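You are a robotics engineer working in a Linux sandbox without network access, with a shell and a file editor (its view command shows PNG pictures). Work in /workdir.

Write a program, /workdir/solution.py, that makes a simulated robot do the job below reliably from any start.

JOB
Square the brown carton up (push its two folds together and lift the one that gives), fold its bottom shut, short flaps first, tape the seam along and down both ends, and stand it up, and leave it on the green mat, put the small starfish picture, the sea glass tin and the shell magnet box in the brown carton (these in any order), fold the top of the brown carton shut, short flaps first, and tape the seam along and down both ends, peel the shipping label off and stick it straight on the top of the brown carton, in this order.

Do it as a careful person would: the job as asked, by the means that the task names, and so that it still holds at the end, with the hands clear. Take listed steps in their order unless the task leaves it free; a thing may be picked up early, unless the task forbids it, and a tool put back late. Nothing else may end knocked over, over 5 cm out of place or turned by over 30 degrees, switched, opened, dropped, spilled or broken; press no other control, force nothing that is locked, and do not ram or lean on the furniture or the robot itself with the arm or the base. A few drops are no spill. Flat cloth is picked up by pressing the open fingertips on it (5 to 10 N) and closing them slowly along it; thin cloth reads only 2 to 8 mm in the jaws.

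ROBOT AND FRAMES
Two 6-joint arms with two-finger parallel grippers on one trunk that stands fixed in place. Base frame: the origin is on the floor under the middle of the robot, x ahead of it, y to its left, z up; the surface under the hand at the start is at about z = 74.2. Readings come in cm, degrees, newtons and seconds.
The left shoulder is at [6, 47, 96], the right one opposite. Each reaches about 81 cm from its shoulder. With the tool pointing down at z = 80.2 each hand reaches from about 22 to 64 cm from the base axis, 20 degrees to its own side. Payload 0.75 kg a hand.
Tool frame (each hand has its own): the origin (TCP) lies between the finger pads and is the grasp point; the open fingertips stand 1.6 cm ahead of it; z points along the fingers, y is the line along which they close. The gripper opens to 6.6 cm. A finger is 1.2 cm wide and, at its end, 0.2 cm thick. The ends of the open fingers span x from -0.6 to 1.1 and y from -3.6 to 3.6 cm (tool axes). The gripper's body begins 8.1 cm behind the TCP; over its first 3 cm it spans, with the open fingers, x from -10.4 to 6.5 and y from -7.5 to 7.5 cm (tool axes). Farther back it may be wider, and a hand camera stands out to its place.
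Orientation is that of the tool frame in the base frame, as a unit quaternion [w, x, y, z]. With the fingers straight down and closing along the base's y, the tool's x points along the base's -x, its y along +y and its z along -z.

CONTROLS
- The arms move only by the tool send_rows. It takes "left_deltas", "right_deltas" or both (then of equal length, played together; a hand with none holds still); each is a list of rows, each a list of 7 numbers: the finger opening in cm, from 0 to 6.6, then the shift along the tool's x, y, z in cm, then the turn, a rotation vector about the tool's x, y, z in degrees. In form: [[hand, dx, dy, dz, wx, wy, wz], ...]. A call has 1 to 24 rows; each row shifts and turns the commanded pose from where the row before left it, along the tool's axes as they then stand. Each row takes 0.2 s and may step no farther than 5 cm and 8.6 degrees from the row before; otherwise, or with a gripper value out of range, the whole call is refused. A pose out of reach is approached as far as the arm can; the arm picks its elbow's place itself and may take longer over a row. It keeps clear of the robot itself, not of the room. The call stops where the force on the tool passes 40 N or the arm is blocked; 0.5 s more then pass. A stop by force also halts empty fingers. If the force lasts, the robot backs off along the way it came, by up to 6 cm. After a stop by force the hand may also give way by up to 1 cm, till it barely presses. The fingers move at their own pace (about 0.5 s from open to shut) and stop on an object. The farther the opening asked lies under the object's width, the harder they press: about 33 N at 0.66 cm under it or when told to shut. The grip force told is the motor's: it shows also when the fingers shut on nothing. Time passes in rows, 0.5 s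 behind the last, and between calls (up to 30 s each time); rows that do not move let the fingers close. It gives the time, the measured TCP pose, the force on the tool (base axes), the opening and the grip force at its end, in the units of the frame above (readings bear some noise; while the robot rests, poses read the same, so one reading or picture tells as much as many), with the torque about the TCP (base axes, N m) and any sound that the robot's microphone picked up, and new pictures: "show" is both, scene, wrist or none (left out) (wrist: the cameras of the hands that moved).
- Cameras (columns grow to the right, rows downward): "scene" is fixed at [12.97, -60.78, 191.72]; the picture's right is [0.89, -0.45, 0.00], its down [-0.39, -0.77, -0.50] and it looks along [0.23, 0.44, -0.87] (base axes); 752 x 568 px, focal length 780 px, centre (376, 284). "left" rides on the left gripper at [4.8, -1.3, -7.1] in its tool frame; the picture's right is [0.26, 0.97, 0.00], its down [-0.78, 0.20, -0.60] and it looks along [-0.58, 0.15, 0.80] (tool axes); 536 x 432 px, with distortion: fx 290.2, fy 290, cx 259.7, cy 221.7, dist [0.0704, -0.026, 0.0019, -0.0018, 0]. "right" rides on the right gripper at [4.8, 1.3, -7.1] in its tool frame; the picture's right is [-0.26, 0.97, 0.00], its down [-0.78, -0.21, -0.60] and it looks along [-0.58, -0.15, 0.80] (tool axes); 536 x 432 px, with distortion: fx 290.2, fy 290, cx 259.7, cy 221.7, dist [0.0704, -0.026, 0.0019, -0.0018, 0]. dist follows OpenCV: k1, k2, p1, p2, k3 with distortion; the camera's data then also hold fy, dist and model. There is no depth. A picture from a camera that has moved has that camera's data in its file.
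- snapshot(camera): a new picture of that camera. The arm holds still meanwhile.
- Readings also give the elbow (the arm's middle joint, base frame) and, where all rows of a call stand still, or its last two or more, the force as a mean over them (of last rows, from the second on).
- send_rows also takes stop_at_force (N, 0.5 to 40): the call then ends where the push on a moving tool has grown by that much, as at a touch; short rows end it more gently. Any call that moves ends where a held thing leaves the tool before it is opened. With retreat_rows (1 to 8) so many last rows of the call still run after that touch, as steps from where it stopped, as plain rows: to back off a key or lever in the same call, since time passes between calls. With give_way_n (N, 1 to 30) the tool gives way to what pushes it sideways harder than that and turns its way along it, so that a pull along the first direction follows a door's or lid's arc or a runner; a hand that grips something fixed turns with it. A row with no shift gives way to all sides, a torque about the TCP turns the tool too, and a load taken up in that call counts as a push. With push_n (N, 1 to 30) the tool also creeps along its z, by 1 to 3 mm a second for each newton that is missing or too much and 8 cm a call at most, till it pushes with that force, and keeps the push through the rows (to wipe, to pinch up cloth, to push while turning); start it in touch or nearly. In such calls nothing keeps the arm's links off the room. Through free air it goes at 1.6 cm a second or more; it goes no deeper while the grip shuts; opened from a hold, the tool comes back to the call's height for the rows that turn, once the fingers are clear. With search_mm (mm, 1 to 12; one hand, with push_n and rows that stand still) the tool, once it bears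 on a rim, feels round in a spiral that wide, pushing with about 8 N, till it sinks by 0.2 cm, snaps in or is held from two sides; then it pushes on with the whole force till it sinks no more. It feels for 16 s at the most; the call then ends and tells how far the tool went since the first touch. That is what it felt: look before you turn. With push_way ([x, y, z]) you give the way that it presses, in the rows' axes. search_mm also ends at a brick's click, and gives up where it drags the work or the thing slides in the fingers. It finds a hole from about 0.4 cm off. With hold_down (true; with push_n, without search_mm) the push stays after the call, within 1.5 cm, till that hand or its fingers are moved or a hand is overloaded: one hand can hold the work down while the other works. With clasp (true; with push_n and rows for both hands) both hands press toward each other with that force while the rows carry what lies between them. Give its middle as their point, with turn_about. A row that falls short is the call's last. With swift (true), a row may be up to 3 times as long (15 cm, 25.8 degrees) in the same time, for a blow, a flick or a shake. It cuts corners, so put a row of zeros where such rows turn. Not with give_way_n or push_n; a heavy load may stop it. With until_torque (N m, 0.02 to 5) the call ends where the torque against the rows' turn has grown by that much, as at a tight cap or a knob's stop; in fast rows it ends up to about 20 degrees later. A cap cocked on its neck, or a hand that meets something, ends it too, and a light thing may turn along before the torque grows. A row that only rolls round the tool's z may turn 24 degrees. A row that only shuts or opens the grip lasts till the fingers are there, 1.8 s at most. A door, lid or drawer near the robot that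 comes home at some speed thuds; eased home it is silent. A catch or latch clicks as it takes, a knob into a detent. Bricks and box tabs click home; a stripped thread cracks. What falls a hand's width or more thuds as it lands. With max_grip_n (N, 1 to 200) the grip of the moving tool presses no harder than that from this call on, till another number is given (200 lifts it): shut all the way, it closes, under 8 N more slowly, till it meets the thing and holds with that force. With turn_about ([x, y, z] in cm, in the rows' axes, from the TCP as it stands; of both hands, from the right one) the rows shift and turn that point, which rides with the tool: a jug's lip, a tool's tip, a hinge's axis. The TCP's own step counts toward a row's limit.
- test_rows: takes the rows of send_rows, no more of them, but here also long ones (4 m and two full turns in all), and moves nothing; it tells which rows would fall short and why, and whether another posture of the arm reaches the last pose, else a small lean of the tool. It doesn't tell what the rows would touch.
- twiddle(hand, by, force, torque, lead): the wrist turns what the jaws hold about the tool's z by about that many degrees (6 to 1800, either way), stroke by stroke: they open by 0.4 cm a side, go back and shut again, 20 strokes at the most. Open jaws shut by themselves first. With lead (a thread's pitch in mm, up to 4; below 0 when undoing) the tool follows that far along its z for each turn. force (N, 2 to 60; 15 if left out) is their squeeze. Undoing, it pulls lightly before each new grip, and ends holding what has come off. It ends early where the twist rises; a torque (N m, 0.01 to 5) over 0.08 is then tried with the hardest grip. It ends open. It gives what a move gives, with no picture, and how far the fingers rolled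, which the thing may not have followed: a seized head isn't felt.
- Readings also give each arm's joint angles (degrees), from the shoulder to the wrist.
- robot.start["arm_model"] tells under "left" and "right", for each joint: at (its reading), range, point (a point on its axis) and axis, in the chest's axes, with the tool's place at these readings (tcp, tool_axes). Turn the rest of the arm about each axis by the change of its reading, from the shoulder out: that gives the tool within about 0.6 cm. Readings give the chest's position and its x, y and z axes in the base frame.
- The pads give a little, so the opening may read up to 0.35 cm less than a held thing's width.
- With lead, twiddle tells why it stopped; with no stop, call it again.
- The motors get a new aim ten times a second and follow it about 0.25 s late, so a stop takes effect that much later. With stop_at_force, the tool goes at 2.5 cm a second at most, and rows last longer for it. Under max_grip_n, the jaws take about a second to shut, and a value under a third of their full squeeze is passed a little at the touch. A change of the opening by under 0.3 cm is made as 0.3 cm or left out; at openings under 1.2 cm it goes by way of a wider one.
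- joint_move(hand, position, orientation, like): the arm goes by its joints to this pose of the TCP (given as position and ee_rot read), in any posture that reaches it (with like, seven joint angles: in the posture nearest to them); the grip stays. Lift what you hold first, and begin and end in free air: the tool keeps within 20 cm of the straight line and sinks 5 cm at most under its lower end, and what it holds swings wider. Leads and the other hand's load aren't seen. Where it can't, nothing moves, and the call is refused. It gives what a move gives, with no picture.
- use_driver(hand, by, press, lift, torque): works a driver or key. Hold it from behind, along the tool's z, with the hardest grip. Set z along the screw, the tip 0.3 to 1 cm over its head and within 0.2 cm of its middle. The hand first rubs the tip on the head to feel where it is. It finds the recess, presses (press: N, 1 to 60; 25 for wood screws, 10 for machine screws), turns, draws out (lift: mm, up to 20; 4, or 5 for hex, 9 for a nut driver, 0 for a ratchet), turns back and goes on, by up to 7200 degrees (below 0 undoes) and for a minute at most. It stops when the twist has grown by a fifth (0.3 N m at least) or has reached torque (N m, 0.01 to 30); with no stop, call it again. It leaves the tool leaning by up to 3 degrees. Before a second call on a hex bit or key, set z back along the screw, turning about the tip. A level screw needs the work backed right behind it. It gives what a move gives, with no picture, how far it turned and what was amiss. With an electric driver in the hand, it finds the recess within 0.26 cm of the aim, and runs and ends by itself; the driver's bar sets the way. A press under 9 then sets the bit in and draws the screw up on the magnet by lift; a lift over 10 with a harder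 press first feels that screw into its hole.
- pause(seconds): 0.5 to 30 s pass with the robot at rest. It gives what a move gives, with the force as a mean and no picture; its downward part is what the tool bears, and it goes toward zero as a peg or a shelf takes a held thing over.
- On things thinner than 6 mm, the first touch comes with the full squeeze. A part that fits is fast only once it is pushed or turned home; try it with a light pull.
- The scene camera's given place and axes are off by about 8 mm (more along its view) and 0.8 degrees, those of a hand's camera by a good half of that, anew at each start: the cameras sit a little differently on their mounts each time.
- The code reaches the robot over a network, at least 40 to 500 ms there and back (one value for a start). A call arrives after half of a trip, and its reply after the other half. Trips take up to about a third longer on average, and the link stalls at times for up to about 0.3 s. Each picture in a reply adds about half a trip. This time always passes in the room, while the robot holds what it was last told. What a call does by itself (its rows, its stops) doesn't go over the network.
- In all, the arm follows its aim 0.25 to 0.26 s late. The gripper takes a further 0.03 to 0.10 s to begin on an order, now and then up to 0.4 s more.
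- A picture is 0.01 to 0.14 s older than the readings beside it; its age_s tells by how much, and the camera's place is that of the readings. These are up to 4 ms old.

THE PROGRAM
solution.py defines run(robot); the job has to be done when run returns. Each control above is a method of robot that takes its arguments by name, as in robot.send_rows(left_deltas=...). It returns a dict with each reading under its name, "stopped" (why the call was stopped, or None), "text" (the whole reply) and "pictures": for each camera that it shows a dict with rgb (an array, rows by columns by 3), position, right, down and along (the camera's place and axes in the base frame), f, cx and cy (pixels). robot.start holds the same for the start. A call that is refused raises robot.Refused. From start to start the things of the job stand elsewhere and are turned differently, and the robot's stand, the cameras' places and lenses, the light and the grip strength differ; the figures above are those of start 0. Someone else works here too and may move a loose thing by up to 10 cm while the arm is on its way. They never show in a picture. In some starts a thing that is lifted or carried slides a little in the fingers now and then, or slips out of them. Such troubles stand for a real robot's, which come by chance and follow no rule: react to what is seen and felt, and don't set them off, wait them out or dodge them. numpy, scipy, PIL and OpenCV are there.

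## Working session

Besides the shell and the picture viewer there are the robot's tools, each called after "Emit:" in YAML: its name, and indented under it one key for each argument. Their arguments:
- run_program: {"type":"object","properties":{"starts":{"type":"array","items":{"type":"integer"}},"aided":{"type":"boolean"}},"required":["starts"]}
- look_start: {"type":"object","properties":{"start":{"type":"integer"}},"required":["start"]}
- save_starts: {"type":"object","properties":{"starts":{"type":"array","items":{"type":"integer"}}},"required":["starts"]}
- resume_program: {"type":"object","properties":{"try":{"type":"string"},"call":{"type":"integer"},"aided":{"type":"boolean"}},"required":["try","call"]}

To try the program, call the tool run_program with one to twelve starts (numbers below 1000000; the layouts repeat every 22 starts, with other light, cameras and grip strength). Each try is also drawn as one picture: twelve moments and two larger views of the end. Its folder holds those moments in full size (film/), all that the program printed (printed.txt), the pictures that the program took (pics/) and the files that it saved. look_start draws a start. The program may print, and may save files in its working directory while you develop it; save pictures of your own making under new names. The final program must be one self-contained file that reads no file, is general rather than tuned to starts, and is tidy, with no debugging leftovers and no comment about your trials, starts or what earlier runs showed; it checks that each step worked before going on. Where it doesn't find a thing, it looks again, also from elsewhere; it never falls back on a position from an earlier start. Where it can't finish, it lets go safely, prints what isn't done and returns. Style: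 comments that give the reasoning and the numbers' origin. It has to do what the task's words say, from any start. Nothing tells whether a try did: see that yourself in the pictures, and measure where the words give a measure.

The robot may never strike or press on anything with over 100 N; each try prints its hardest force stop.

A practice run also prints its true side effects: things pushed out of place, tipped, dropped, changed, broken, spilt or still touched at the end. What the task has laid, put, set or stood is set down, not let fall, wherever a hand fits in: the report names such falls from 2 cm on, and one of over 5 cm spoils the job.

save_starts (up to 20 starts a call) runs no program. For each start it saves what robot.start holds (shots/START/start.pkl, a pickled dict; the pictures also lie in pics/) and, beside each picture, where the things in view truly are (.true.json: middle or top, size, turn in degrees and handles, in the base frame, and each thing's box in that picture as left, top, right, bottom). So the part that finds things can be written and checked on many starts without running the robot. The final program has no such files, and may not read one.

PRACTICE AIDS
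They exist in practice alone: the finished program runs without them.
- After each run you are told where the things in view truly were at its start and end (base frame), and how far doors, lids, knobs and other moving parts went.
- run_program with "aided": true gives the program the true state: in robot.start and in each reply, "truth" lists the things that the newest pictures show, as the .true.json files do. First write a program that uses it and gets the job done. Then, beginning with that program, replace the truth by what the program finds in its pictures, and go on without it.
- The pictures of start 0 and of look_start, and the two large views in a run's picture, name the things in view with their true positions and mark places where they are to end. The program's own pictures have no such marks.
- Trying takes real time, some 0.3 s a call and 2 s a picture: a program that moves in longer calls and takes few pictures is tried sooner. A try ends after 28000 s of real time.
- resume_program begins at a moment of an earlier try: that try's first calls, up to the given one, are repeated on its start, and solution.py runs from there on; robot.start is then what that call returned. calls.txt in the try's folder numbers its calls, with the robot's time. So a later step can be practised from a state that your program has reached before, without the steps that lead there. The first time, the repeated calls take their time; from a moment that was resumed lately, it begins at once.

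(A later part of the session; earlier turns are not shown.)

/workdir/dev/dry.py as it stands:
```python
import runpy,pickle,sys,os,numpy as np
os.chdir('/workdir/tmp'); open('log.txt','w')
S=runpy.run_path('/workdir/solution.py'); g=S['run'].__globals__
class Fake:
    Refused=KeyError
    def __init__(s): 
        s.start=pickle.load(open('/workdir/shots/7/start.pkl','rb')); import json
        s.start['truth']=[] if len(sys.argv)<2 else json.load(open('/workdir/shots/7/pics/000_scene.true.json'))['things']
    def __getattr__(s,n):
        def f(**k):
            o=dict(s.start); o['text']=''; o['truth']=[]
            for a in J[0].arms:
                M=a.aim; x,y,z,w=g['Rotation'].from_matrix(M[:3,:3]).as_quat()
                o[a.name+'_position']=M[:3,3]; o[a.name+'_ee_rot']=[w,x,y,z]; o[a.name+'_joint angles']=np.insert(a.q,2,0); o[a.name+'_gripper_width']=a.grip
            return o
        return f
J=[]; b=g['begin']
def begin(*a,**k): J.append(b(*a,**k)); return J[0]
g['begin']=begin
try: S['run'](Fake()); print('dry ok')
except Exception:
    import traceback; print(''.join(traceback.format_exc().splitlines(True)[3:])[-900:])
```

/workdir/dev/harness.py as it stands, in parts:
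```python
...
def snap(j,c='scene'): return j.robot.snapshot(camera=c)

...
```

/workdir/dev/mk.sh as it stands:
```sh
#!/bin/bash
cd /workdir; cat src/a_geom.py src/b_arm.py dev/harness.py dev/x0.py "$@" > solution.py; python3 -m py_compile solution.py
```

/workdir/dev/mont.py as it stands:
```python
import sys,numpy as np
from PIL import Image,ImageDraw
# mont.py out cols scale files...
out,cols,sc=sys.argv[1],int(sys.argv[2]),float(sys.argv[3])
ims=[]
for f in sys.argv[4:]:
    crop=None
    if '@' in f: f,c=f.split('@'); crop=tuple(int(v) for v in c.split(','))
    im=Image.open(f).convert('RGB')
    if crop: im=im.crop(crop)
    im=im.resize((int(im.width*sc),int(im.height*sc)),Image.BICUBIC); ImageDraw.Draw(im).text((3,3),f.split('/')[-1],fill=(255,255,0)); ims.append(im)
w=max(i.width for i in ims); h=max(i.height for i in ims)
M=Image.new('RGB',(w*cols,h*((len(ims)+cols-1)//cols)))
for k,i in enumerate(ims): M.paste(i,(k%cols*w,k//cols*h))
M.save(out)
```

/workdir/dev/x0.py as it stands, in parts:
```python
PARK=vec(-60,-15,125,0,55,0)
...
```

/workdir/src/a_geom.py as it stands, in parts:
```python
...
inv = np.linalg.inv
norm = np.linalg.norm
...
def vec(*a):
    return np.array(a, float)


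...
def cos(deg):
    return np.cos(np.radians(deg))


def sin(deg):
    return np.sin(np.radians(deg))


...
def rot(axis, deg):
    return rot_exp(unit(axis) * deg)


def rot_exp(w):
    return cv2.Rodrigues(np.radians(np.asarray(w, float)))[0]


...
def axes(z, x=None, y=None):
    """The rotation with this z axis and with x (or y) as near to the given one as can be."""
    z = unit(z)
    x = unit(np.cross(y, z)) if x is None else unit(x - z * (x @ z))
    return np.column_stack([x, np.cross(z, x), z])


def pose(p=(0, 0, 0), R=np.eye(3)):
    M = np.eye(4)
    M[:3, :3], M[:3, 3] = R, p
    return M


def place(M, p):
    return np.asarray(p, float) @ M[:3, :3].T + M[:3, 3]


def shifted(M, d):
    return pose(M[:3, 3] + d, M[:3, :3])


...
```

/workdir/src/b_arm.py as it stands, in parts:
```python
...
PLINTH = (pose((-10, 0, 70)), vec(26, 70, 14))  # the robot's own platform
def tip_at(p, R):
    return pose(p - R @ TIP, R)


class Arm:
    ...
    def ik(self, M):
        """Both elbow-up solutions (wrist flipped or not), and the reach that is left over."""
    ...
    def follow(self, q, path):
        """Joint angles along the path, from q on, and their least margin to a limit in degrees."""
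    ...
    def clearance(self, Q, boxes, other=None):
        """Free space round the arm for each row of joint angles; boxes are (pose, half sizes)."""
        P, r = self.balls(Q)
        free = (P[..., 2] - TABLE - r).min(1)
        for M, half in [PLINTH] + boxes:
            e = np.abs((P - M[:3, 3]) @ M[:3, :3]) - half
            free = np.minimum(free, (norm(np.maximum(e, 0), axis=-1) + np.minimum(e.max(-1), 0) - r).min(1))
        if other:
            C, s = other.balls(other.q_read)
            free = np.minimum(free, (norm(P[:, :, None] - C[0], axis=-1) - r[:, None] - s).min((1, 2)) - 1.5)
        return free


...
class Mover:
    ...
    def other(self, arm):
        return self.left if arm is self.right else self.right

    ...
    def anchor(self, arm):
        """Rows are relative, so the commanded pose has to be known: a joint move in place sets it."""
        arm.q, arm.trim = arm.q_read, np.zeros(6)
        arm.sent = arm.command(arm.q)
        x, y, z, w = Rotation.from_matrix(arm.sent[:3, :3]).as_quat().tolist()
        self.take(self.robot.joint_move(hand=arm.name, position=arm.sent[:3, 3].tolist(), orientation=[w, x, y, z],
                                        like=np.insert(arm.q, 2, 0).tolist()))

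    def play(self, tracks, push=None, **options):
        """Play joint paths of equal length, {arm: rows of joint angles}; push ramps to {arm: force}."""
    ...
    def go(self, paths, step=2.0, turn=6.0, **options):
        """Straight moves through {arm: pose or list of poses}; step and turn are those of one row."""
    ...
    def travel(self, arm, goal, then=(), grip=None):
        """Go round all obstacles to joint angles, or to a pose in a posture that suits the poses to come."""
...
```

View /workdir/tmp/m.png

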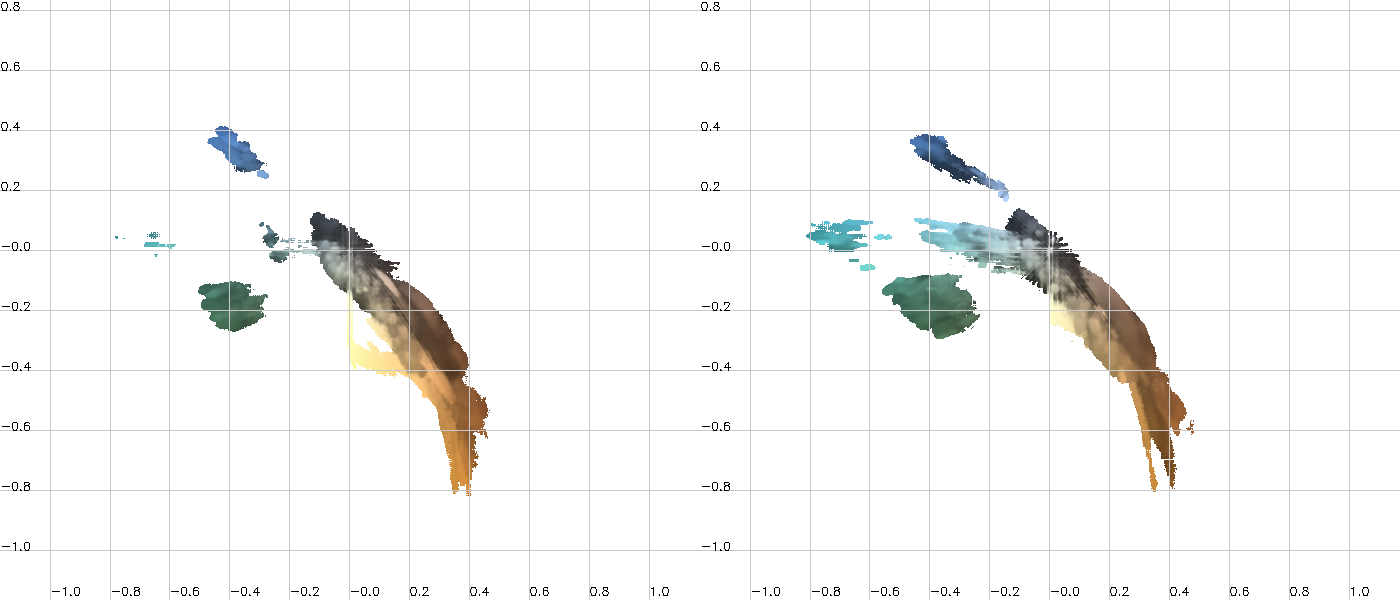

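```bash
cd /workdir && cat > src/c_view.py <<'E'
# ----------------------------------------------------------------------------
# Pictures: colour maps, and the fit of a painted model to them.
# ----------------------------------------------------------------------------
def ramp(value, low, high):
    return np.clip((value - low) / (high - low), 0, 1)


class View:
    """A picture, straightened to that of a pinhole camera, and the camera's pose."""

    def __init__(self, picture):
        f = picture["f"]
        self.K = np.array([[f, 0, picture["cx"]], [0, picture.get("fy", f), picture["cy"]], [0, 0, 1]])
        self.rgb = cv2.undistort(np.ascontiguousarray(picture["rgb"]), self.K, vec(*picture.get("dist", [0] * 5)))
        self.pose = pose(picture["position"], axes(picture["along"], x=vec(*picture["right"])))
        self.clear = (self.rgb.max(2) > 0).astype(np.float32)  # 0 where the robot is in the way
        # Log ratios of the channels do not change with shade; the cameras' casts move them by under 0.1.
        log = np.log(cv2.GaussianBlur(self.rgb.astype(np.float32), (0, 0), 0.7) + 8)
        red, blue = log[..., 0] - log[..., 1], log[..., 2] - log[..., 1]
        self.light = np.exp(log.mean(2))
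        self.card = ramp(red - blue, 0.2, 0.4)  # carton 0.55, tape 1.0, table and paper under 0.2
        self.orange = ramp(red - blue, 0.7, 0.9)
        self.blue = ramp(blue - red, 0.3, 0.5) * ramp(blue, 0.1, 0.18)  # the gun's hub and handle
        self.teal = ramp(-red, 0.15, 0.3) * ramp(blue, -0.09, -0.04) * ramp(-blue, -0.2, -0.13)
        green = ramp(-red - blue, 0.2, 0.45) * ramp(-blue, 0.02, 0.07)
        self.green = cv2.morphologyEx(green, cv2.MORPH_CLOSE, np.ones((5, 5)))  # across the mat's grid lines

    def pixels(self, points):
        c = place(inv(self.pose), points) @ self.K.T
        return c[..., :2] / np.maximum(c[..., 2:], 0.1)

    def at_level(self, pixels, z):
        pixels = np.asarray(pixels, float)
        rays = np.concatenate([pixels, np.ones_like(pixels[..., :1])], -1) @ (self.pose[:3, :3] @ inv(self.K)).T
        return self.pose[:3, 3] + rays * (z - self.pose[2, 3]) / np.minimum(rays[..., 2:], -1e-3)

    def sample(self, image, points):
        uv = self.pixels(points).astype(np.float32).reshape(-1, points.shape[-2], 2)
        out = cv2.remap(image, uv[..., 0], uv[..., 1], cv2.INTER_LINEAR)
        return out.reshape(points.shape[:-1] + image.shape[2:])

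    def outline(self, corners):
        """The convex outline in pixels of a set of corners, without what lies behind the camera."""
        depth = (corners - self.pose[:3, 3]) @ self.pose[:3, 2] - 3
        if depth.min() < 0:
            i, k = np.nonzero((depth[:, None] > 0) & (depth < 0))
            cuts = corners[i] + (corners[k] - corners[i]) * (depth[i] / (depth[i] - depth[k]))[:, None]
            corners = np.vstack([corners[depth > 0], cuts])
        return cv2.convexHull(self.pixels(corners).astype(np.float32))[:, 0] if len(corners) else np.zeros((1, 2))

    def paint(self, parts, corner=(0, 0), size=None, scale=1.0):
        """The number of the last of the parts, (corners, number), that covers each pixel of a window."""
        image = np.zeros(size or self.light.shape, np.uint8)
        for corners, number in parts:
            points = (self.outline(corners) + 0.5 - corner) * scale - 0.5
            cv2.fillPoly(image, [np.round(points * 16).astype(np.int32)], number, shift=4)
        return image

    def match(self, maps, parts_of, start, spread, levels=(8, 4, 2, 1)):
        """Fit the numbers of a model, known to about spread, so that its parts 1, 2... cover maps 1, 2...

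        Gauss-Newton on blurred pictures, from coarse to fine.  Returns the numbers and the share of
        the model's visible area that agrees with the picture.
        """
        p, spread, shape = vec(*start), vec(*spread), np.array(self.light.shape[::-1])

        def corners(p):
            return np.clip(self.pixels(np.vstack([c for c, _ in parts_of(p)])), -shape, 2 * shape)

        for level in levels:
            at = corners(p)
            low = np.clip(at.min(0) - 5 * level - 3, 0, shape - 8).astype(int)
            size = np.maximum((np.minimum(at.max(0) + 5 * level + 3, shape) - low) // level, 1).astype(int)
            window = np.s_[low[1]:low[1] + size[1] * level, low[0]:low[0] + size[0] * level]

            def shrink(image):
                return cv2.GaussianBlur(cv2.resize(image, tuple(size), interpolation=cv2.INTER_AREA), (0, 0), 1)

            def painted(p):
                image = self.paint(parts_of(p), low, (3 * size[1], 3 * size[0]), 3 / level)
                return np.array([shrink(np.float32(image == k + 1)) for k in range(len(maps))])

            care = shrink(self.clear[window])
            seen = np.array([shrink((m * self.clear)[window]) for m in maps]) / np.maximum(care, 0.05)
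            nudges = [d / 100 for d in np.diag(spread)]
            nudges = [d * min(100, level / max(norm(corners(p + d) - at, axis=1).mean(), 1e-6)) / 2 for d in nudges]
            for _ in range(8):
                model = painted(p)
                slopes = np.array([((painted(p + d) - painted(p - d)) * care).ravel() / (2 * d.sum()) for d in nudges])
                weight = 0.5 * level ** 2  # at full size this trusts each 15 px of outline to 0.7 px
                step = np.linalg.solve(weight * slopes @ slopes.T + np.diag(spread ** -2),
                                       weight * slopes @ ((seen - model) * care).ravel() + (start - p) / spread ** 2)
                p = p + step
                if (np.abs(step) < 0.2 * np.sum(nudges, 0)).all():
                    break
        self.misfit = float((np.abs(seen - model) * care).sum() * level ** 2)
        return p, float((np.minimum(seen, model) * care).sum() / max((model * care).sum(), 20))


E
cat > src/d_things.py <<'E'
# ----------------------------------------------------------------------------
# The things of the job, as measured in pictures of them.
# ----------------------------------------------------------------------------
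MAT = 74.2  # height of the mat's top
HALF_LONG, HALF_SHORT, HALF_WALL, FLAP, CARD = 11.0, 7.5, 4.8, 7.45, 0.35
SIGNS = np.array([(a, b, c) for a in (-1, 1) for b in (-1, 1) for c in (-1, 1)])


def level_pose(x, y, turn, z=0.0):
    return pose((x, y, z), rot(Z, turn))


def block(M, half):
    return place(M, SIGNS * half)


def mat_part(M):
    return block(M, (15, 22, 0)), 1


class Carton:
    """The carton's state.  Its frame has x along the long walls and z toward the flaps that are worked on.

    It lies on a long wall (flat at skew 2, square at 90), or stands on its top flaps, or on its bottom.
    flaps are the angles of the short (-x, +x) and the long flaps (-y, +y): 0 is straight, 90 is shut.
    """

    def __init__(self, stance, x, y, turn, skew=90, flaps=(0, 0, 0, 0)):
        self.stance, self.x, self.y, self.turn, self.skew, self.flaps = stance, x, y, turn, skew, tuple(flaps)

    def but(self, **changes):
        return Carton(**{**vars(self), **changes})

    @property
    def frame(self):
        if self.stance == "lying":
            return level_pose(self.x, self.y, self.turn, MAT + CARD + HALF_SHORT * sin(self.skew)) @ pose(R=rot(X, 90))
        foot = FLAP + 0.15 if self.stance == "on flaps" else CARD / 2
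        return level_pose(self.x, self.y, self.turn, MAT + foot + HALF_WALL)

    @property
    def rim(self):
        return self.frame @ pose(Z * HALF_WALL)

    def parts(self):
        across, frame, parts = vec(cos(self.skew), sin(self.skew), 0), self.frame, []
        sides = [(s * HALF_LONG * X, across * HALF_SHORT, s * np.cross(across, Z)) for s in (-1, 1)]
        sides += [(s * HALF_SHORT * across, X * HALF_LONG, s * Y) for s in (-1, 1)]
        for (middle, along, out), angle in zip(sides, self.flaps):
            spans = [(middle - Z * HALF_WALL, Z * 2 * HALF_WALL, out)]
            spans += [(middle + Z * HALF_WALL, (Z * cos(angle) - out * sin(angle)) * FLAP, out * cos(angle) + Z * sin(angle))]
            spans += [(middle - Z * HALF_WALL, -out * FLAP, -Z) if self.stance == "on bottom" else
                      (middle - Z * HALF_WALL, -Z * FLAP, out)]
            for foot, span, face in spans:
                corners = foot + out * CARD / 2 + (SIGNS + (0, 1, 0)) @ np.array([along, span / 2, face * CARD / 2])
                parts.append((place(frame, corners), 2))
        return parts

    def bounds(self):
        corners = place(inv(self.frame), np.vstack([c for c, _ in self.parts()]))
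        low, high = corners.min(0), corners.max(0)
        return self.frame @ pose((low + high) / 2), (high - low) / 2


E
cat > dev/v.py <<'E'
import sys,json,pickle,glob,time,os
os.chdir('/workdir')
for f in sorted(glob.glob('src/[a-e]_*.py')): exec(compile(open(f).read(),f,'exec'))
np.set_printoptions(precision=2, suppress=True, linewidth=200)
def pic(f):
    f=f.replace('.png',''); d=json.load(open(f+'.json')); d['rgb']=cv2.imread(f+'.png')[:,:,::-1].copy(); return d
def things(s): return {t['name']:t for t in json.load(open(f'shots/{s}/pics/000_scene.true.json'))['things']}
def overlay(v,parts,col=(255,0,255)):
    im=v.rgb.copy(); p=v.paint(parts); e=cv2.morphologyEx(p,cv2.MORPH_GRADIENT,np.ones((2,2)))>0; im[e]=col; return im
def mont(ims,cols,sc=1,out='tmp/m.png'):
    ims=[cv2.resize(i,None,fx=sc,fy=sc,interpolation=cv2.INTER_AREA if sc<1 else cv2.INTER_CUBIC) for i in ims]; h=max(i.shape[0] for i in ims); w=max(i.shape[1] for i in ims)
    M=np.zeros((h*((len(ims)+cols-1)//cols),w*cols,3),'u1')
    for k,i in enumerate(ims): M[k//cols*h:k//cols*h+i.shape[0],k%cols*w:k%cols*w+i.shape[1]]=i
    cv2.imwrite(out,M[:,:,::-1])
def flat_truth(T):
    t=T['brown carton inside']; R=rot(Z,t['yaw']); c=vec(*t['top'])+R@vec(7.5,4.24,0); return Carton('lying',c[0],c[1],t['yaw'],2)
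E
cat > tmp/t1.py <<'E'
exec(open('/workdir/dev/v.py').read())
ims=[]
for s in (7,10,12,14,2):
    rec,tr=pickle.load(open(f'runs/040_start{s}/rec.pkl','rb')); T=things(s); C=flat_truth(T); mat=pose(T['green mat']['top'])
    parts=[mat_part(mat)]+[(np.vstack([c for c,_ in C.parts()]),2)]
    for tag,name,p,read,q,lean in rec:
        if tag not in('mat',): continue
        v=View(p); v.clear*=cv2.erode(np.float32((v.light>75)|(v.green>0.5)|(v.card>0.5)&(v.light>50)),np.ones((5,5)))
        v.green=cv2.morphologyEx(v.green,cv2.MORPH_CLOSE,np.ones((9,9)))
        D=lambda p: read@pose(p[:3],rot_exp(p[3:]))@inv(read)
        t0=time.time()
        P,ag=v.match([v.green,v.card],lambda p:[(place(inv(D(p)),c),n) for c,n in parts],np.zeros(6),[1,1,1,4,4,4],(16,8,4,2))
        v.pose=D(P)@v.pose; ims.append(overlay(v,parts))
        print(s,name[0],'dpos(base)',read[:3,:3]@P[:3],'tool',P[:3],'drot(base)',(read[:3,:3]@P[3:]).round(1),'tool',P[3:].round(1),'%.2f %.1fs'%(ag,time.time()-t0),q.round())
mont(ims[::2][:24],6,0.45)
E
python3 tmp/t1.py
```

```text
7 l dpos(base) [-0.4   0.09 -1.  ] tool [-0.57  0.4   0.82] drot(base) [ 0.4 -3.2 -2.2] tool [ 1.7 -0.4  3.5] 0.93 0.4s [ 40.  32.  78.  28.  53. 116.]
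7 l dpos(base) [ 0.28 -0.79 -0.31] tool [-0.53  0.28  0.67] drot(base) [-0.5 -2.6 -2.4] tool [-1.  -0.5  3.4] 0.98 0.3s [ 40.  32.  78.  29.  53. -65.]
7 l dpos(base) [ 0.41 -0.32 -0.54] tool [0.11 0.07 0.74] drot(base) [ 0.8  0.4 -2.8] tool [-1.2 -0.7  2.6] 0.96 0.4s [  62.   42.   55.  -22.   54. -140.]
7 r dpos(base) [-0.05 -0.73 -0.09] tool [-0.06  0.73  0.09] drot(base) [-2.4  1.6  0.1] tool [-2.4 -1.6 -0.1] 0.99 0.3s [  36.   52.   21.   -0.  107. -145.]
7 r dpos(base) [-0.58  1.14  0.49] tool [ 0.58  1.14 -0.49] drot(base) [-6.   1.6 -1.5] tool [6.  1.6 1.5] 0.99 0.2s [ 35.  52.  22.   0. 106.  35.]
7 r dpos(base) [-0.26 -1.16 -0.2 ] tool [1.16 0.26 0.19] drot(base) [-2.1 -0.3  0.5] tool [ 0.3  2.1 -0.5] 0.98 0.3s [ 40.  41.  46.   0.  92. -51.]
7 r dpos(base) [-0.25 -0.52 -0.68] tool [-0.52 -0.24  0.68] drot(base) [-4.   1.   1.2] tool [ 1.  -4.  -1.2] 0.99 0.3s [ 40.  41.  47.   0.  92. 130.]
7 r dpos(base) [-0.4  -0.56 -0.69] tool [-0.84 -0.4   0.31] drot(base) [-0.5  2.1  2.9] tool [ 3.3 -0.5 -1.4] 0.99 0.3s [ 26.  20. 100.  35.  52.  96.]
7 r dpos(base) [-0.   -1.02 -0.75] tool [ 1.26 -0.    0.14] drot(base) [0.  1.4 3. ] tool [-2.7 -0.  -1.9] 0.99 0.3s [ 26.  20. 100.  35.  52. -84.]
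7 r dpos(base) [ 1.19  0.1  -0.3 ] tool [0.71 0.51 0.87] drot(base) [-3.6  1.4  0.5] tool [-1.7 -3.  -1.8] 0.97 0.4s [  53.   20.   93.  -23.   36. -142.]
7 r dpos(base) [ 0.46 -0.4  -0.37] tool [-0.11  0.61  0.36] drot(base) [-2.6  1.8  0.8] tool [-0.  -3.1 -0.9] 0.99 0.4s [ 44.  38.  58.   2.  70. 173.]
10 l dpos(base) [-0.22  0.22  0.35] tool [-0.02  0.22 -0.42] drot(base) [ 1.5 -0.1 -3.2] tool [-1.5 -1.5  2.8] 0.92 0.3s [ 40.  32.  79.  29.  52. 116.]
10 l dpos(base) [ 0.21 -0.68  0.03] tool [-0.6   0.21  0.31] drot(base) [ 3.  -1.9 -3.3] tool [-0.1  3.   3.8] 0.99 0.3s [ 40.  33.  78.  29.  53. -64.]
10 l dpos(base) [-0.1  -0.41  0.45] tool [ 0.36  0.4  -0.31] drot(base) [ 3.1 -1.8 -2.9] tool [ 1.3 -0.   4.4] 0.89 0.3s [  62.   42.   55.  -22.   54. -140.]
10 r dpos(base) [-0.55 -0.03  0.58] tool [-0.55  0.02 -0.58] drot(base) [ 2.9 -0.5 -1.9] tool [2.9 0.5 1.9] 0.98 0.3s [  35.   52.   22.    0.  106. -145.]
10 r dpos(base) [-0.85  1.37  0.72] tool [ 0.85  1.37 -0.73] drot(base) [ 1.  -0.4 -3.2] tool [-1.  -0.4  3.2] 0.98 0.3s [ 35.  53.  20.   0. 107.  35.]
10 r dpos(base) [-0.72 -1.4   0.17] tool [ 1.4   0.72 -0.16] drot(base) [ 5.3 -0.4 -2.1] tool [ 0.4 -5.4  2. ] 0.98 0.3s [ 40.  41.  46.   0.  94. -51.]
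10 r dpos(base) [-0.62  0.74  0.47] tool [ 0.74 -0.62 -0.48] drot(base) [ 2.  -0.8 -1.8] tool [-0.8  2.   1.8] 0.98 0.3s [ 40.  41.  47.   0.  92. 130.]
10 r dpos(base) [0.26 0.23 0.65] tool [ 0.52  0.26 -0.45] drot(base) [ 1.1 -0.3 -2.9] tool [-1.7  1.1  2.4] 0.98 0.3s [26. 20. 99. 35. 52. 96.]
10 r dpos(base) [ 0.07 -1.47  0.19] tool [ 1.18 -0.06 -0.89] drot(base) [ 3.8  0.1 -3.6] tool [ 1.7 -3.9  3.1] 0.98 0.3s [ 26.  20.  99.  35.  52. -84.]
10 r dpos(base) [-0.29 -0.45  0.56] tool [-0.08  0.25 -0.74] drot(base) [ 4.7  1.5 -2.5] tool [2.5 1.1 4.9] 0.98 0.3s [  54.   20.   93.  -22.   36. -142.]
10 r dpos(base) [0.3  0.25 0.59] tool [ 0.52  0.07 -0.47] drot(base) [ 3.2  1.9 -2.5] tool [2.7 1.2 3.3] 0.98 0.3s [ 44.  38.  57.   2.  71. 173.]
12 l dpos(base) [-0.29  0.73  0.92] tool [-0.16  0.28 -1.17] drot(base) [-2.4  3.3  6.3] tool [ 0.3  2.3 -7.1] 0.85 0.3s [ 40.  32.  78.  29.  52. 116.]
12 l dpos(base) [0.69 0.22 1.17] tool [-0.39  0.68 -1.13] drot(base) [-1.1  4.5  7.1] tool [ 0.4 -1.1 -8.4] 0.98 0.3s [ 40.  32.  78.  28.  53. -64.]
12 l dpos(base) [-0.09  0.8   0.12] tool [-0.33 -0.65 -0.37] drot(base) [-5.   3.7  5.8] tool [-1.7 -0.7 -8.3] 0.94 0.3s [  62.   42.   55.  -22.   54. -140.]
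12 r dpos(base) [0.55 0.04 0.63] tool [ 0.55 -0.04 -0.63] drot(base) [2.4 3.9 1.6] tool [ 2.4 -3.9 -1.6] 0.98 0.3s [  35.   53.   20.   -0.  108. -144.]
12 r dpos(base) [-0.53 -1.04  0.69] tool [ 0.53 -1.04 -0.68] drot(base) [3.3 1.3 0.3] tool [-3.3  1.3 -0.4] 0.99 0.3s [ 35.  53.  21.  -0. 106.  35.]
12 r dpos(base) [-0.02 -1.17  0.57] tool [ 1.17  0.02 -0.57] drot(base) [ 4.5  2.9 -0.5] tool [-2.8 -4.5  0.5] 0.98 0.3s [ 40.  41.  47.  -0.  93. -50.]
12 r dpos(base) [ 0.25 -1.47  0.5 ] tool [-1.47  0.26 -0.49] drot(base) [ 4.1  3.8 -0.7] tool [3.8 4.1 0.7] 0.98 0.3s [ 40.  41.  46.  -0.  92. 130.]
12 r dpos(base) [ 1.74 -1.02  0.8 ] tool [-0.47  1.74 -1.2 ] drot(base) [ 3.9  5.7 -2.4] tool [3.7 3.9 4.9] 0.98 0.3s [26. 20. 99. 35. 52. 97.]
12 r dpos(base) [ 0.34 -1.2   1.04] tool [ 0.53 -0.35 -1.5 ] drot(base) [ 4.   1.3 -2.2] tool [-0.  -4.   2.6] 0.98 0.3s [ 26.  20.  99.  34.  52. -83.]
12 r dpos(base) [ 0.55 -0.89  0.49] tool [ 0.3   1.04 -0.38] drot(base) [ 1.2  4.3 -2.3] tool [ 1.3 -3.1  3.7] 0.95 0.3s [  53.   20.   93.  -23.   36. -142.]
12 r dpos(base) [ 0.71 -0.63  0.25] tool [ 0.04  0.95 -0.25] drot(base) [ 2.6  5.6 -1.1] tool [ 5.4 -1.6  2.6] 0.96 0.3s [ 44.  38.  57.   2.  70. 173.]
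14 l dpos(base) [-0.48  0.07 -0.09] tool [ 0.07 -0.48  0.09] drot(base) [ 1.8 -1.6 -2. ] tool [-1.6  1.8  2. ] 0.98 0.3s [ 49.  49.  31.   0. 100. -41.]
14 l dpos(base) [ 0.34  0.19 -0.02] tool [-0.19 -0.34  0.02] drot(base) [ 1.6 -0.6 -2.3] tool [ 0.6 -1.6  2.3] 0.97 0.5s [ 49.  50.  30.   0. 100. 139.]
14 l dpos(base) [-0.95  0.5  -0.37] tool [-0.62  0.95  0.07] drot(base) [ 0.5 -3.8 -2.7] tool [ 1.9 -0.5  4.3] 0.93 0.5s [ 39.  20. 100.  33.  46. 109.]
14 l dpos(base) [ 1.03  0.48 -0.1 ] tool [ 0.45  1.04 -0.16] drot(base) [ 0.8  1.6 -4.5] tool [3.6 0.9 3.1] 0.97 0.4s [ 39.  21.  99.  32.  46. -71.]
14 l dpos(base) [ 0.4  -0.11  0.02] tool [ 0.35 -0.1   0.21] drot(base) [ 3.  -1.1 -2.6] tool [ 1.1 -0.5  4. ] 0.92 0.5s [  64.   28.   81.  -26.   45. -131.]
14 r dpos(base) [ 1.11 -0.46 -0.3 ] tool [1.11 0.45 0.3 ] drot(base) [-0.1  3.8 -1. ] tool [-0.2 -3.8  1. ] 0.92 0.4s [  43.   47.   31.   -0.  102. -137.]
14 r dpos(base) [ 0.09  0.91 -0.12] tool [-0.09  0.91  0.12] drot(base) [-4.2  1.4 -4.1] tool [4.2 1.4 4.1] 0.99 0.4s [ 42.  48.  30.   0. 102.  42.]
14 r dpos(base) [ 0.04 -0.45  0.08] tool [ 0.45 -0.04 -0.09] drot(base) [-1.4  0.6 -3. ] tool [-0.6  1.4  3. ] 0.97 0.4s [ 47.  40.  47.   0.  93. -43.]
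14 r dpos(base) [-0.94 -2.38 -0.2 ] tool [-2.38 -0.93  0.2 ] drot(base) [ 1.3  0.7 -2.1] tool [0.7 1.3 2.1] 0.98 0.4s [ 47.  40.  47.   0.  92. 137.]
14 r dpos(base) [-1.07 -2.38 -0.68] tool [-2.4  -1.06 -0.62] drot(base) [ 4.3  2.2 -2.8] tool [0.5 4.3 3.6] 0.98 0.5s [ 36.  17. 104.  35.  46. 104.]
14 r dpos(base) [ 0.07 -0.35 -0.02] tool [ 0.31 -0.07 -0.16] drot(base) [-0.5  2.8 -3. ] tool [-1.   0.4  4. ] 0.98 0.7s [ 36.  18. 104.  34.  46. -76.]
14 r dpos(base) [-0.09 -0.73 -0.7 ] tool [-0.77  0.58  0.32] drot(base) [ 1.   0.4 -2.8] tool [-0.8  0.2  2.9] 0.95 0.5s [  62.   22.   89.  -27.   41. -132.]
2 l dpos(base) [0.   0.67 0.32] tool [ 0.66  0.01 -0.32] drot(base) [ 4.2 -2.2  0.1] tool [-2.3  4.2 -0.1] 0.96 0.4s [ 49.  49.  31.   0. 100. -41.]
2 l dpos(base) [-0.01 -1.22  0.15] tool [ 1.22  0.01 -0.15] drot(base) [ 4.7 -2.7  0.4] tool [ 2.7 -4.7 -0.4] 0.97 0.4s [ 49.  50.  30.   0. 100. 139.]
2 l dpos(base) [ 0.73  0.88 -0.  ] tool [-0.76 -0.73 -0.44] drot(base) [-1.4  1.8 -1.2] tool [-2.1  1.4  0.2] 0.92 0.5s [ 39.  20.  99.  33.  46. 109.]
2 l dpos(base) [-0.2   0.18 -0.55] tool [ 0.43 -0.2   0.38] drot(base) [ 3.6 -0.4 -3.5] tool [1.5 3.6 3.3] 0.98 0.4s [ 39.  20.  99.  33.  46. -71.]
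2 l dpos(base) [ 0.66 -1.14  0.79] tool [1.39 0.65 0.  ] drot(base) [ 3.8 -2.9 -1.7] tool [3.  0.6 4.1] 0.93 0.5s [  64.   27.   81.  -26.   45. -132.]
2 r dpos(base) [ 0.91 -2.3  -1.66] tool [0.91 2.29 1.67] drot(base) [6.7 2.7 1.1] tool [ 6.7 -2.7 -1.1] 0.90 0.4s [  43.   48.   30.   -0.  102. -137.]
2 r dpos(base) [-1.29 -0.61  0.01] tool [ 1.28 -0.62 -0.01] drot(base) [ 2.4 -4.2  2.8] tool [-2.4 -4.2 -2.8] 0.96 0.4s [ 43.  48.  30.   0. 102.  43.]
2 r dpos(base) [0.09 0.36 0.02] tool [-0.36 -0.09 -0.02] drot(base) [ 2.7 -1.7  2.8] tool [ 1.7 -2.7 -2.8] 0.97 0.4s [ 47.  40.  48.   0.  92. -43.]
2 r dpos(base) [-1.04 -0.54  0.03] tool [-0.54 -1.04 -0.02] drot(base) [ 2.6 -2.2  3.2] tool [-2.2  2.6 -3.2] 0.96 0.4s [ 47.  41.  47.   0.  92. 137.]
2 r dpos(base) [-1.03  0.35 -0.09] tool [ 0.26 -1.03  0.25] drot(base) [-0.7 -4.6  1.3] tool [-3.4 -0.7 -3.4] 0.96 0.5s [ 36.  17. 104.  34.  46. 104.]
2 r dpos(base) [-0.16 -0.87 -0.25] tool [ 0.88  0.16 -0.22] drot(base) [ 2.6 -4.   0.9] tool [ 3.  -2.6 -2.8] 0.97 0.4s [ 36.  17. 104.  34.  46. -76.]
2 r dpos(base) [-0.8   0.69  0.47] tool [-0.01 -1.   -0.58] drot(base) [ 0.8 -0.7  3. ] tool [ 2.   1.  -2.2] 0.91 0.5s [  62.   22.   89.  -28.   41. -131.]
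```

View /workdir/tmp/m.png

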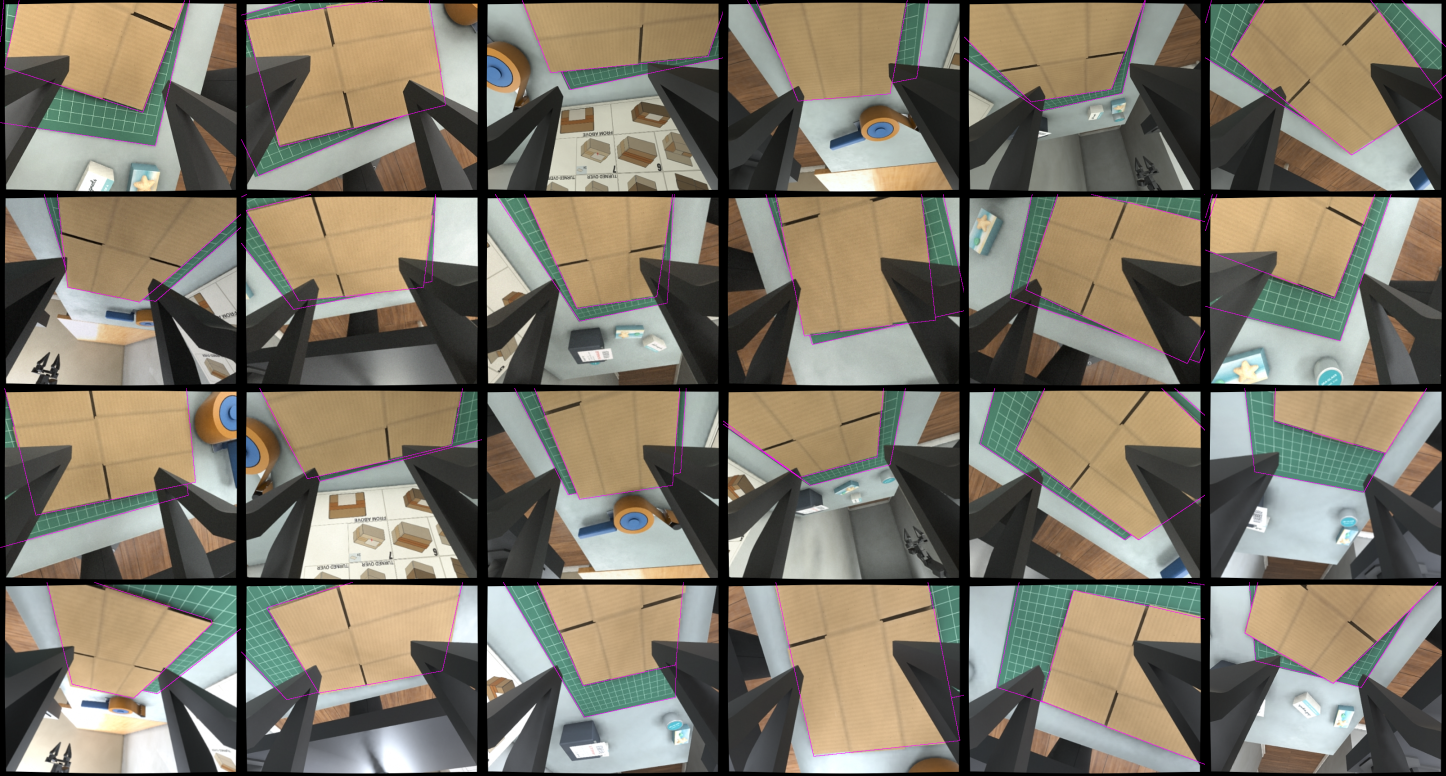

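```bash
cd /workdir && python3 - <<'E'
s=open('src/b_arm.py').read()
s=s.replace('''        for M, half in [PLINTH] + boxes:
            e =''','''        base = (pose(self.shoulder - Z * 6), vec(9, 9, 10))
        for M, half in [PLINTH, base] + boxes:
            e =''').replace('''            free = np.minimum(free, (norm(np.maximum(e, 0), axis=-1) + np.minimum(e.max(-1), 0) - r).min(1))
''','''            gaps = norm(np.maximum(e, 0), axis=-1) + np.minimum(e.max(-1), 0) - r
            free = np.minimum(free, gaps[:, :-2 if M is base[0] else None].min(1))  # the upper arm sits on the base
''')
open('src/b_arm.py','w').write(s)
E
cat > dev/x5.py <<'E'
def run(robot):
    j=begin(robot,Job); L,R=j.arms; j.robot.verbose=False
    for a in j.arms: j.anchor(a)
    j.boxes=[(pose((85,-10,90)),vec(19,28,14)),(pose((60,30,74)),vec(20,12,8))]
    j.travel(R,PARK); j.travel(L,PARK); snap(j)
    tr=j.robot.tr; m=vec(*tr['green mat']['top']); rec=[]
    t=tr['brown carton inside']; c=vec(*t['top'])+rot(Z,t['yaw'])@vec(7.5,4.24,0); c[2]=75.2
    D=axes(-Z,x=X); j.travel(R,tip_at(c+Z*3,D),grip=0); j.go({R:tip_at(c,D)},push={R:-Z*8}); j.go({R:tip_at(vec(40,-50,75.2),D)},1.5); j.go({R:shifted(R.aim,Z*12)},push={R:Z*0}); R.grip=6.6; j.travel(R,PARK); snap(j)
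    def shot(a,tag):
        o=j.robot.snapshot(camera=a.name); rec.append((tag,a.name,o['pictures'][a.name],a.read.copy(),a.q_read.copy(),a.lean.copy()))
    rng=np.random.default_rng(1)
    for a in (L,R):
        s=a.side; n=0
        Cm=pose((4.8,-1.3*s,-7.1),axes(vec(-0.58,0.15*s,0.8),x=vec(0.26*s,0.97,0)))
        while n<22:
            p=m+vec(rng.uniform(-16,10),rng.uniform(-22,22),rng.uniform(9,22)); t=rng.uniform(0,65); h=rng.uniform(0,360)
            Rm=axes(-Z*cos(t)+rot(Z,h)@X*sin(t),x=rot(Z,rng.uniform(0,360))@X); M=pose(p,Rm); C=M@Cm
            look=C[:3,:3]@vec(0,-0.25,1)
            if look[2]>-0.7: continue
            hit=C[:3,3]+look*(74.2-C[2,3])/look[2]-m
            if abs(hit[0])>7 or abs(hit[1])>13: continue
            qs=a.ik(M)[0]; q=qs[n%2]
            if a.follow(q,[M])[1]<6 or a.clearance(q,j.boxes,j.other(a))[0]<3: continue
            n+=1
            try:
                j.travel(a,q); shot(a,'mat')
                if n%4==0:
                    a.trim*=0; j.play({a:[q+2*a.lean,q+2*a.lean,q+2*a.lean,q,q]}); shot(a,'rev')
            except Trouble as e: log(p,e)
        j.travel(a,PARK)
    pickle.dump((rec,tr),open('rec.pkl','wb'))
E
dev/mk.sh dev/x5.py && python3 dev/dry.py 1 2>&1 | tail -3
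```

```text
      ~~^^^^^^^^^^^^^^^^^^^^^^^
KeyError: 'brown carton inside'
```

Emit:
run_program:
  starts: [2,9,19]
  aided: true

```text
start 2: the program crashed; ended at 13 s after 6 calls; force stops 0; side effects: none; picture: runs/041_start2/film.png
truly, at the start (base frame, cm): brown carton middle [44.2, 6.6, 74.4], turned -109.0 degrees; green mat top [42.8, -1.5, 74.2], turned -90.0 degrees; small starfish picture middle [28.4, 34.5, 75.6], turned 99.0 degrees; brown carton inside top [40.2, 8.0, 82.0], turned -109.0 degrees; sea glass tin middle [62.3, 43.6, 75.8], turned 47.0 degrees; shell magnet box middle [41.6, 31.8, 75.6], turned -44.0 degrees; shipping label middle [58.6, 28.8, 81.5], turned -95.0 degrees; brown carton back bottom flap middle [31.1, -4.7, 75.3], turned to 0.0 degrees (shut 90.0, open 0.0); brown carton right bottom flap middle [30.3, -8.1, 74.6], turned to -0.0 degrees (shut 90.0, open 0.0); brown carton front bottom flap middle [36.0, 9.5, 74.4], turned to 0.0 degrees (shut 90.0, open 0.0); brown carton back wall middle [39.2, -7.5, 75.3], turned to 178.0 degrees (shut 90.0, open 0.0); brown carton left bottom flap middle [37.6, 12.6, 75.0], turned to 0.0 degrees (shut 90.0, open 0.0); brown carton right wall middle [38.1, -10.9, 74.6], turned to 2.0 degrees (shut 90.0, open 0.0); brown carton left wall middle [45.3, 9.9, 75.0], turned to 2.0 degrees (shut 90.0, open 0.0); brown carton back top flap middle [47.4, -10.4, 75.3], turned to 0.0 degrees (shut 90.0, open 0.0); brown carton right top flap middle [45.9, -13.6, 74.6], turned to -0.0 degrees (shut 90.0, open 0.0)
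truly, at the end (base frame, cm): brown carton middle [44.2, 6.6, 74.4], turned -109.0 degrees; green mat top [42.8, -1.5, 74.2], turned -90.0 degrees; small starfish picture middle [28.4, 34.5, 75.6], turned 99.0 degrees; brown carton inside top [40.2, 8.0, 82.0], turned -109.0 degrees; sea glass tin middle [62.3, 43.6, 75.8], turned 47.0 degrees; shell magnet box middle [41.6, 31.8, 75.6], turned -44.0 degrees; shipping label middle [58.6, 28.8, 81.5], turned -95.0 degrees
truly, parts that move: brown carton back bottom flap turns from 90 (shut) to 0 (open) degrees: 0 at the start, 0 to 0 on the way, 0 at the end; brown carton right bottom flap turns from 90 (shut) to 0 (open) degrees: -0 at the start, -0 to -0 on the way, -0 at the end; brown carton front bottom flap turns from 90 (shut) to 0 (open) degrees: 0 at the start, 0 to 0 on the way, 0 at the end; brown carton back wall turns from 90 (shut) to 0 (open) degrees: 178 at the start, 178 to 178 on the way, 178 at the end; brown carton left bottom flap turns from 90 (shut) to 0 (open) degrees: 0 at the start, 0 to 0 on the way, 0 at the end; brown carton right wall turns from 90 (shut) to 0 (open) degrees: 2 at the start, 2 to 2 on the way, 2 at the end; brown carton left wall turns from 90 (shut) to 0 (open) degrees: 2 at the start, 2 to 2 on the way, 2 at the end; brown carton back top flap turns from 90 (shut) to 0 (open) degrees: 0 at the start, 0 to 0 on the way, 0 at the end
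Traceback (most recent call last):
  File "solution.py", line 534, in run
    t=tr['brown carton inside']; c=vec(*t['top'])+rot(Z,t['yaw'])@vec(7.5,4.24,0); c[2]=75.2
      ~~^^^^^^^^^^^^^^^^^^^^^^^
KeyError: 'brown carton inside'

start 9: the program crashed; ended at 14 s after 6 calls; force stops 0; side effects: none; picture: runs/041_start9/film.png
truly, at the start (base frame, cm): brown carton middle [39.0, 5.4, 74.4], turned -100.0 degrees; green mat top [37.8, -1.5, 74.2], turned -90.0 degrees; small starfish picture middle [23.9, 28.3, 75.6], turned 3.0 degrees; brown carton inside top [34.9, 6.1, 82.0], turned -100.0 degrees; sea glass tin middle [33.1, 40.5, 75.8], turned 101.0 degrees; shell magnet box middle [52.8, 42.5, 75.6], turned 115.0 degrees; shipping label middle [48.2, 29.4, 81.5], turned -91.0 degrees; brown carton front bottom flap middle [30.5, 6.9, 74.4], turned to 0.0 degrees (shut 90.0, open 0.0); brown carton back bottom flap middle [27.9, -7.9, 75.3], turned to 0.0 degrees (shut 90.0, open 0.0); brown carton left bottom flap middle [31.5, 10.3, 75.0], turned to 0.0 degrees (shut 90.0, open 0.0); brown carton back wall middle [36.4, -9.4, 75.3], turned to 178.0 degrees (shut 90.0, open 0.0); brown carton left wall middle [39.6, 8.9, 75.0], turned to 2.0 degrees (shut 90.0, open 0.0); brown carton right bottom flap middle [27.7, -11.4, 74.6], turned to -0.0 degrees (shut 90.0, open 0.0); label feeder middle [50.8, 29.3, 77.7], turned -91.0 degrees; brown carton right wall middle [35.8, -12.8, 74.6], turned to 2.0 degrees (shut 90.0, open 0.0); brown carton front top flap middle [47.5, 3.9, 74.4], turned to 0.0 degrees (shut 90.0, open 0.0)
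truly, at the end (base frame, cm): brown carton middle [39.0, 5.4, 74.4], turned -100.0 degrees; green mat top [37.8, -1.5, 74.2], turned -90.0 degrees; small starfish picture middle [23.9, 28.3, 75.6], turned 3.0 degrees; brown carton inside top [34.9, 6.1, 82.0], turned -100.0 degrees; sea glass tin middle [33.1, 40.5, 75.8], turned 101.0 degrees; shell magnet box middle [52.8, 42.5, 75.6], turned 115.0 degrees; shipping label middle [48.2, 29.4, 81.5], turned -91.0 degrees
truly, parts that move: brown carton front bottom flap turns from 90 (shut) to 0 (open) degrees: 0 at the start, 0 to 0 on the way, 0 at the end; brown carton back bottom flap turns from 90 (shut) to 0 (open) degrees: 0 at the start, 0 to 0 on the way, 0 at the end; brown carton left bottom flap turns from 90 (shut) to 0 (open) degrees: 0 at the start, 0 to 0 on the way, 0 at the end; brown carton back wall turns from 90 (shut) to 0 (open) degrees: 178 at the start, 178 to 178 on the way, 178 at the end; brown carton left wall turns from 90 (shut) to 0 (open) degrees: 2 at the start, 2 to 2 on the way, 2 at the end; brown carton right bottom flap turns from 90 (shut) to 0 (open) degrees: -0 at the start, -0 to -0 on the way, -0 at the end; brown carton right wall turns from 90 (shut) to 0 (open) degrees: 2 at the start, 2 to 2 on the way, 2 at the end; brown carton front top flap turns from 90 (shut) to 0 (open) degrees: 0 at the start, 0 to 0 on the way, 0 at the end
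Traceback (most recent call last):
  File "solution.py", line 534, in run
    t=tr['brown carton inside']; c=vec(*t['top'])+rot(Z,t['yaw'])@vec(7.5,4.24,0); c[2]=75.2
      ~~^^^^^^^^^^^^^^^^^^^^^^^
KeyError: 'brown carton inside'

start 19: the program crashed; ended at 12 s after 6 calls; force stops 0; side effects: none; picture: runs/041_start19/film.png
truly, at the start (base frame, cm): brown carton middle [46.4, 6.1, 74.4], turned -113.0 degrees; green mat top [42.8, -1.5, 74.2], turned -90.0 degrees; small starfish picture middle [43.0, 29.3, 75.6], turned -148.0 degrees; brown carton inside top [42.5, 7.7, 82.0], turned -113.0 degrees; sea glass tin middle [34.6, 41.6, 75.8], turned 145.0 degrees; shell magnet box middle [29.5, 25.5, 75.6], turned 100.0 degrees; shipping label middle [58.1, 30.9, 81.5], turned -81.0 degrees; label feeder middle [60.7, 31.3, 77.7], turned -81.0 degrees; brown carton left bottom flap middle [40.2, 12.5, 75.0], turned to 0.0 degrees (shut 90.0, open 0.0); brown carton back bottom flap middle [32.5, -4.3, 75.3], turned to 0.0 degrees (shut 90.0, open 0.0); brown carton right bottom flap middle [31.5, -7.7, 74.6], turned to -0.0 degrees (shut 90.0, open 0.0); brown carton front bottom flap middle [38.4, 9.5, 74.4], turned to 0.0 degrees (shut 90.0, open 0.0); brown carton left wall middle [47.7, 9.3, 75.0], turned to 2.0 degrees (shut 90.0, open 0.0); brown carton back wall middle [40.5, -7.7, 75.3], turned to 178.0 degrees (shut 90.0, open 0.0); brown carton right wall middle [39.1, -11.0, 74.6], turned to 2.0 degrees (shut 90.0, open 0.0); brown carton back top flap middle [48.4, -11.1, 75.3], turned to 0.0 degrees (shut 90.0, open 0.0)
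truly, at the end (base frame, cm): brown carton middle [46.4, 6.1, 74.4], turned -113.0 degrees; green mat top [42.8, -1.5, 74.2], turned -90.0 degrees; small starfish picture middle [43.0, 29.3, 75.6], turned -148.0 degrees; brown carton inside top [42.5, 7.7, 82.0], turned -113.0 degrees; sea glass tin middle [34.6, 41.6, 75.8], turned 145.0 degrees; shell magnet box middle [29.5, 25.5, 75.6], turned 100.0 degrees; shipping label middle [58.1, 30.9, 81.5], turned -81.0 degrees
truly, parts that move: brown carton left bottom flap turns from 90 (shut) to 0 (open) degrees: 0 at the start, 0 to 0 on the way, 0 at the end; brown carton back bottom flap turns from 90 (shut) to 0 (open) degrees: 0 at the start, 0 to 0 on the way, 0 at the end; brown carton right bottom flap turns from 90 (shut) to 0 (open) degrees: -0 at the start, -0 to -0 on the way, -0 at the end; brown carton front bottom flap turns from 90 (shut) to 0 (open) degrees: 0 at the start, 0 to 0 on the way, 0 at the end; brown carton left wall turns from 90 (shut) to 0 (open) degrees: 2 at the start, 2 to 2 on the way, 2 at the end; brown carton back wall turns from 90 (shut) to 0 (open) degrees: 178 at the start, 178 to 178 on the way, 178 at the end; brown carton right wall turns from 90 (shut) to 0 (open) degrees: 2 at the start, 2 to 2 on the way, 2 at the end; brown carton back top flap turns from 90 (shut) to 0 (open) degrees: 0 at the start, 0 to 0 on the way, 0 at the end
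Traceback (most recent call last):
  File "solution.py", line 534, in run
    t=tr['brown carton inside']; c=vec(*t['top'])+rot(Z,t['yaw'])@vec(7.5,4.24,0); c[2]=75.2
      ~~^^^^^^^^^^^^^^^^^^^^^^^
KeyError: 'brown carton inside'
```

```bash
cd /workdir && cat runs/041_start*/log.txt | cut -c1-200; python3 dev/mont.py tmp/m.png 6 0.45 $(ls runs/041_start2/pics/*left.png | sed -n '2,7p'; ls runs/041_start9/pics/*right.png | sed -n '2,7p')
```

```text
cat: 'runs/041_start*/log.txt': No such file or directory
Traceback (most recent call last):
  File "/workdir/dev/mont.py", line 12, in <module>
    w=max(i.width for i in ims); h=max(i.height for i in ims)
ValueError: max() iterable argument is empty
```

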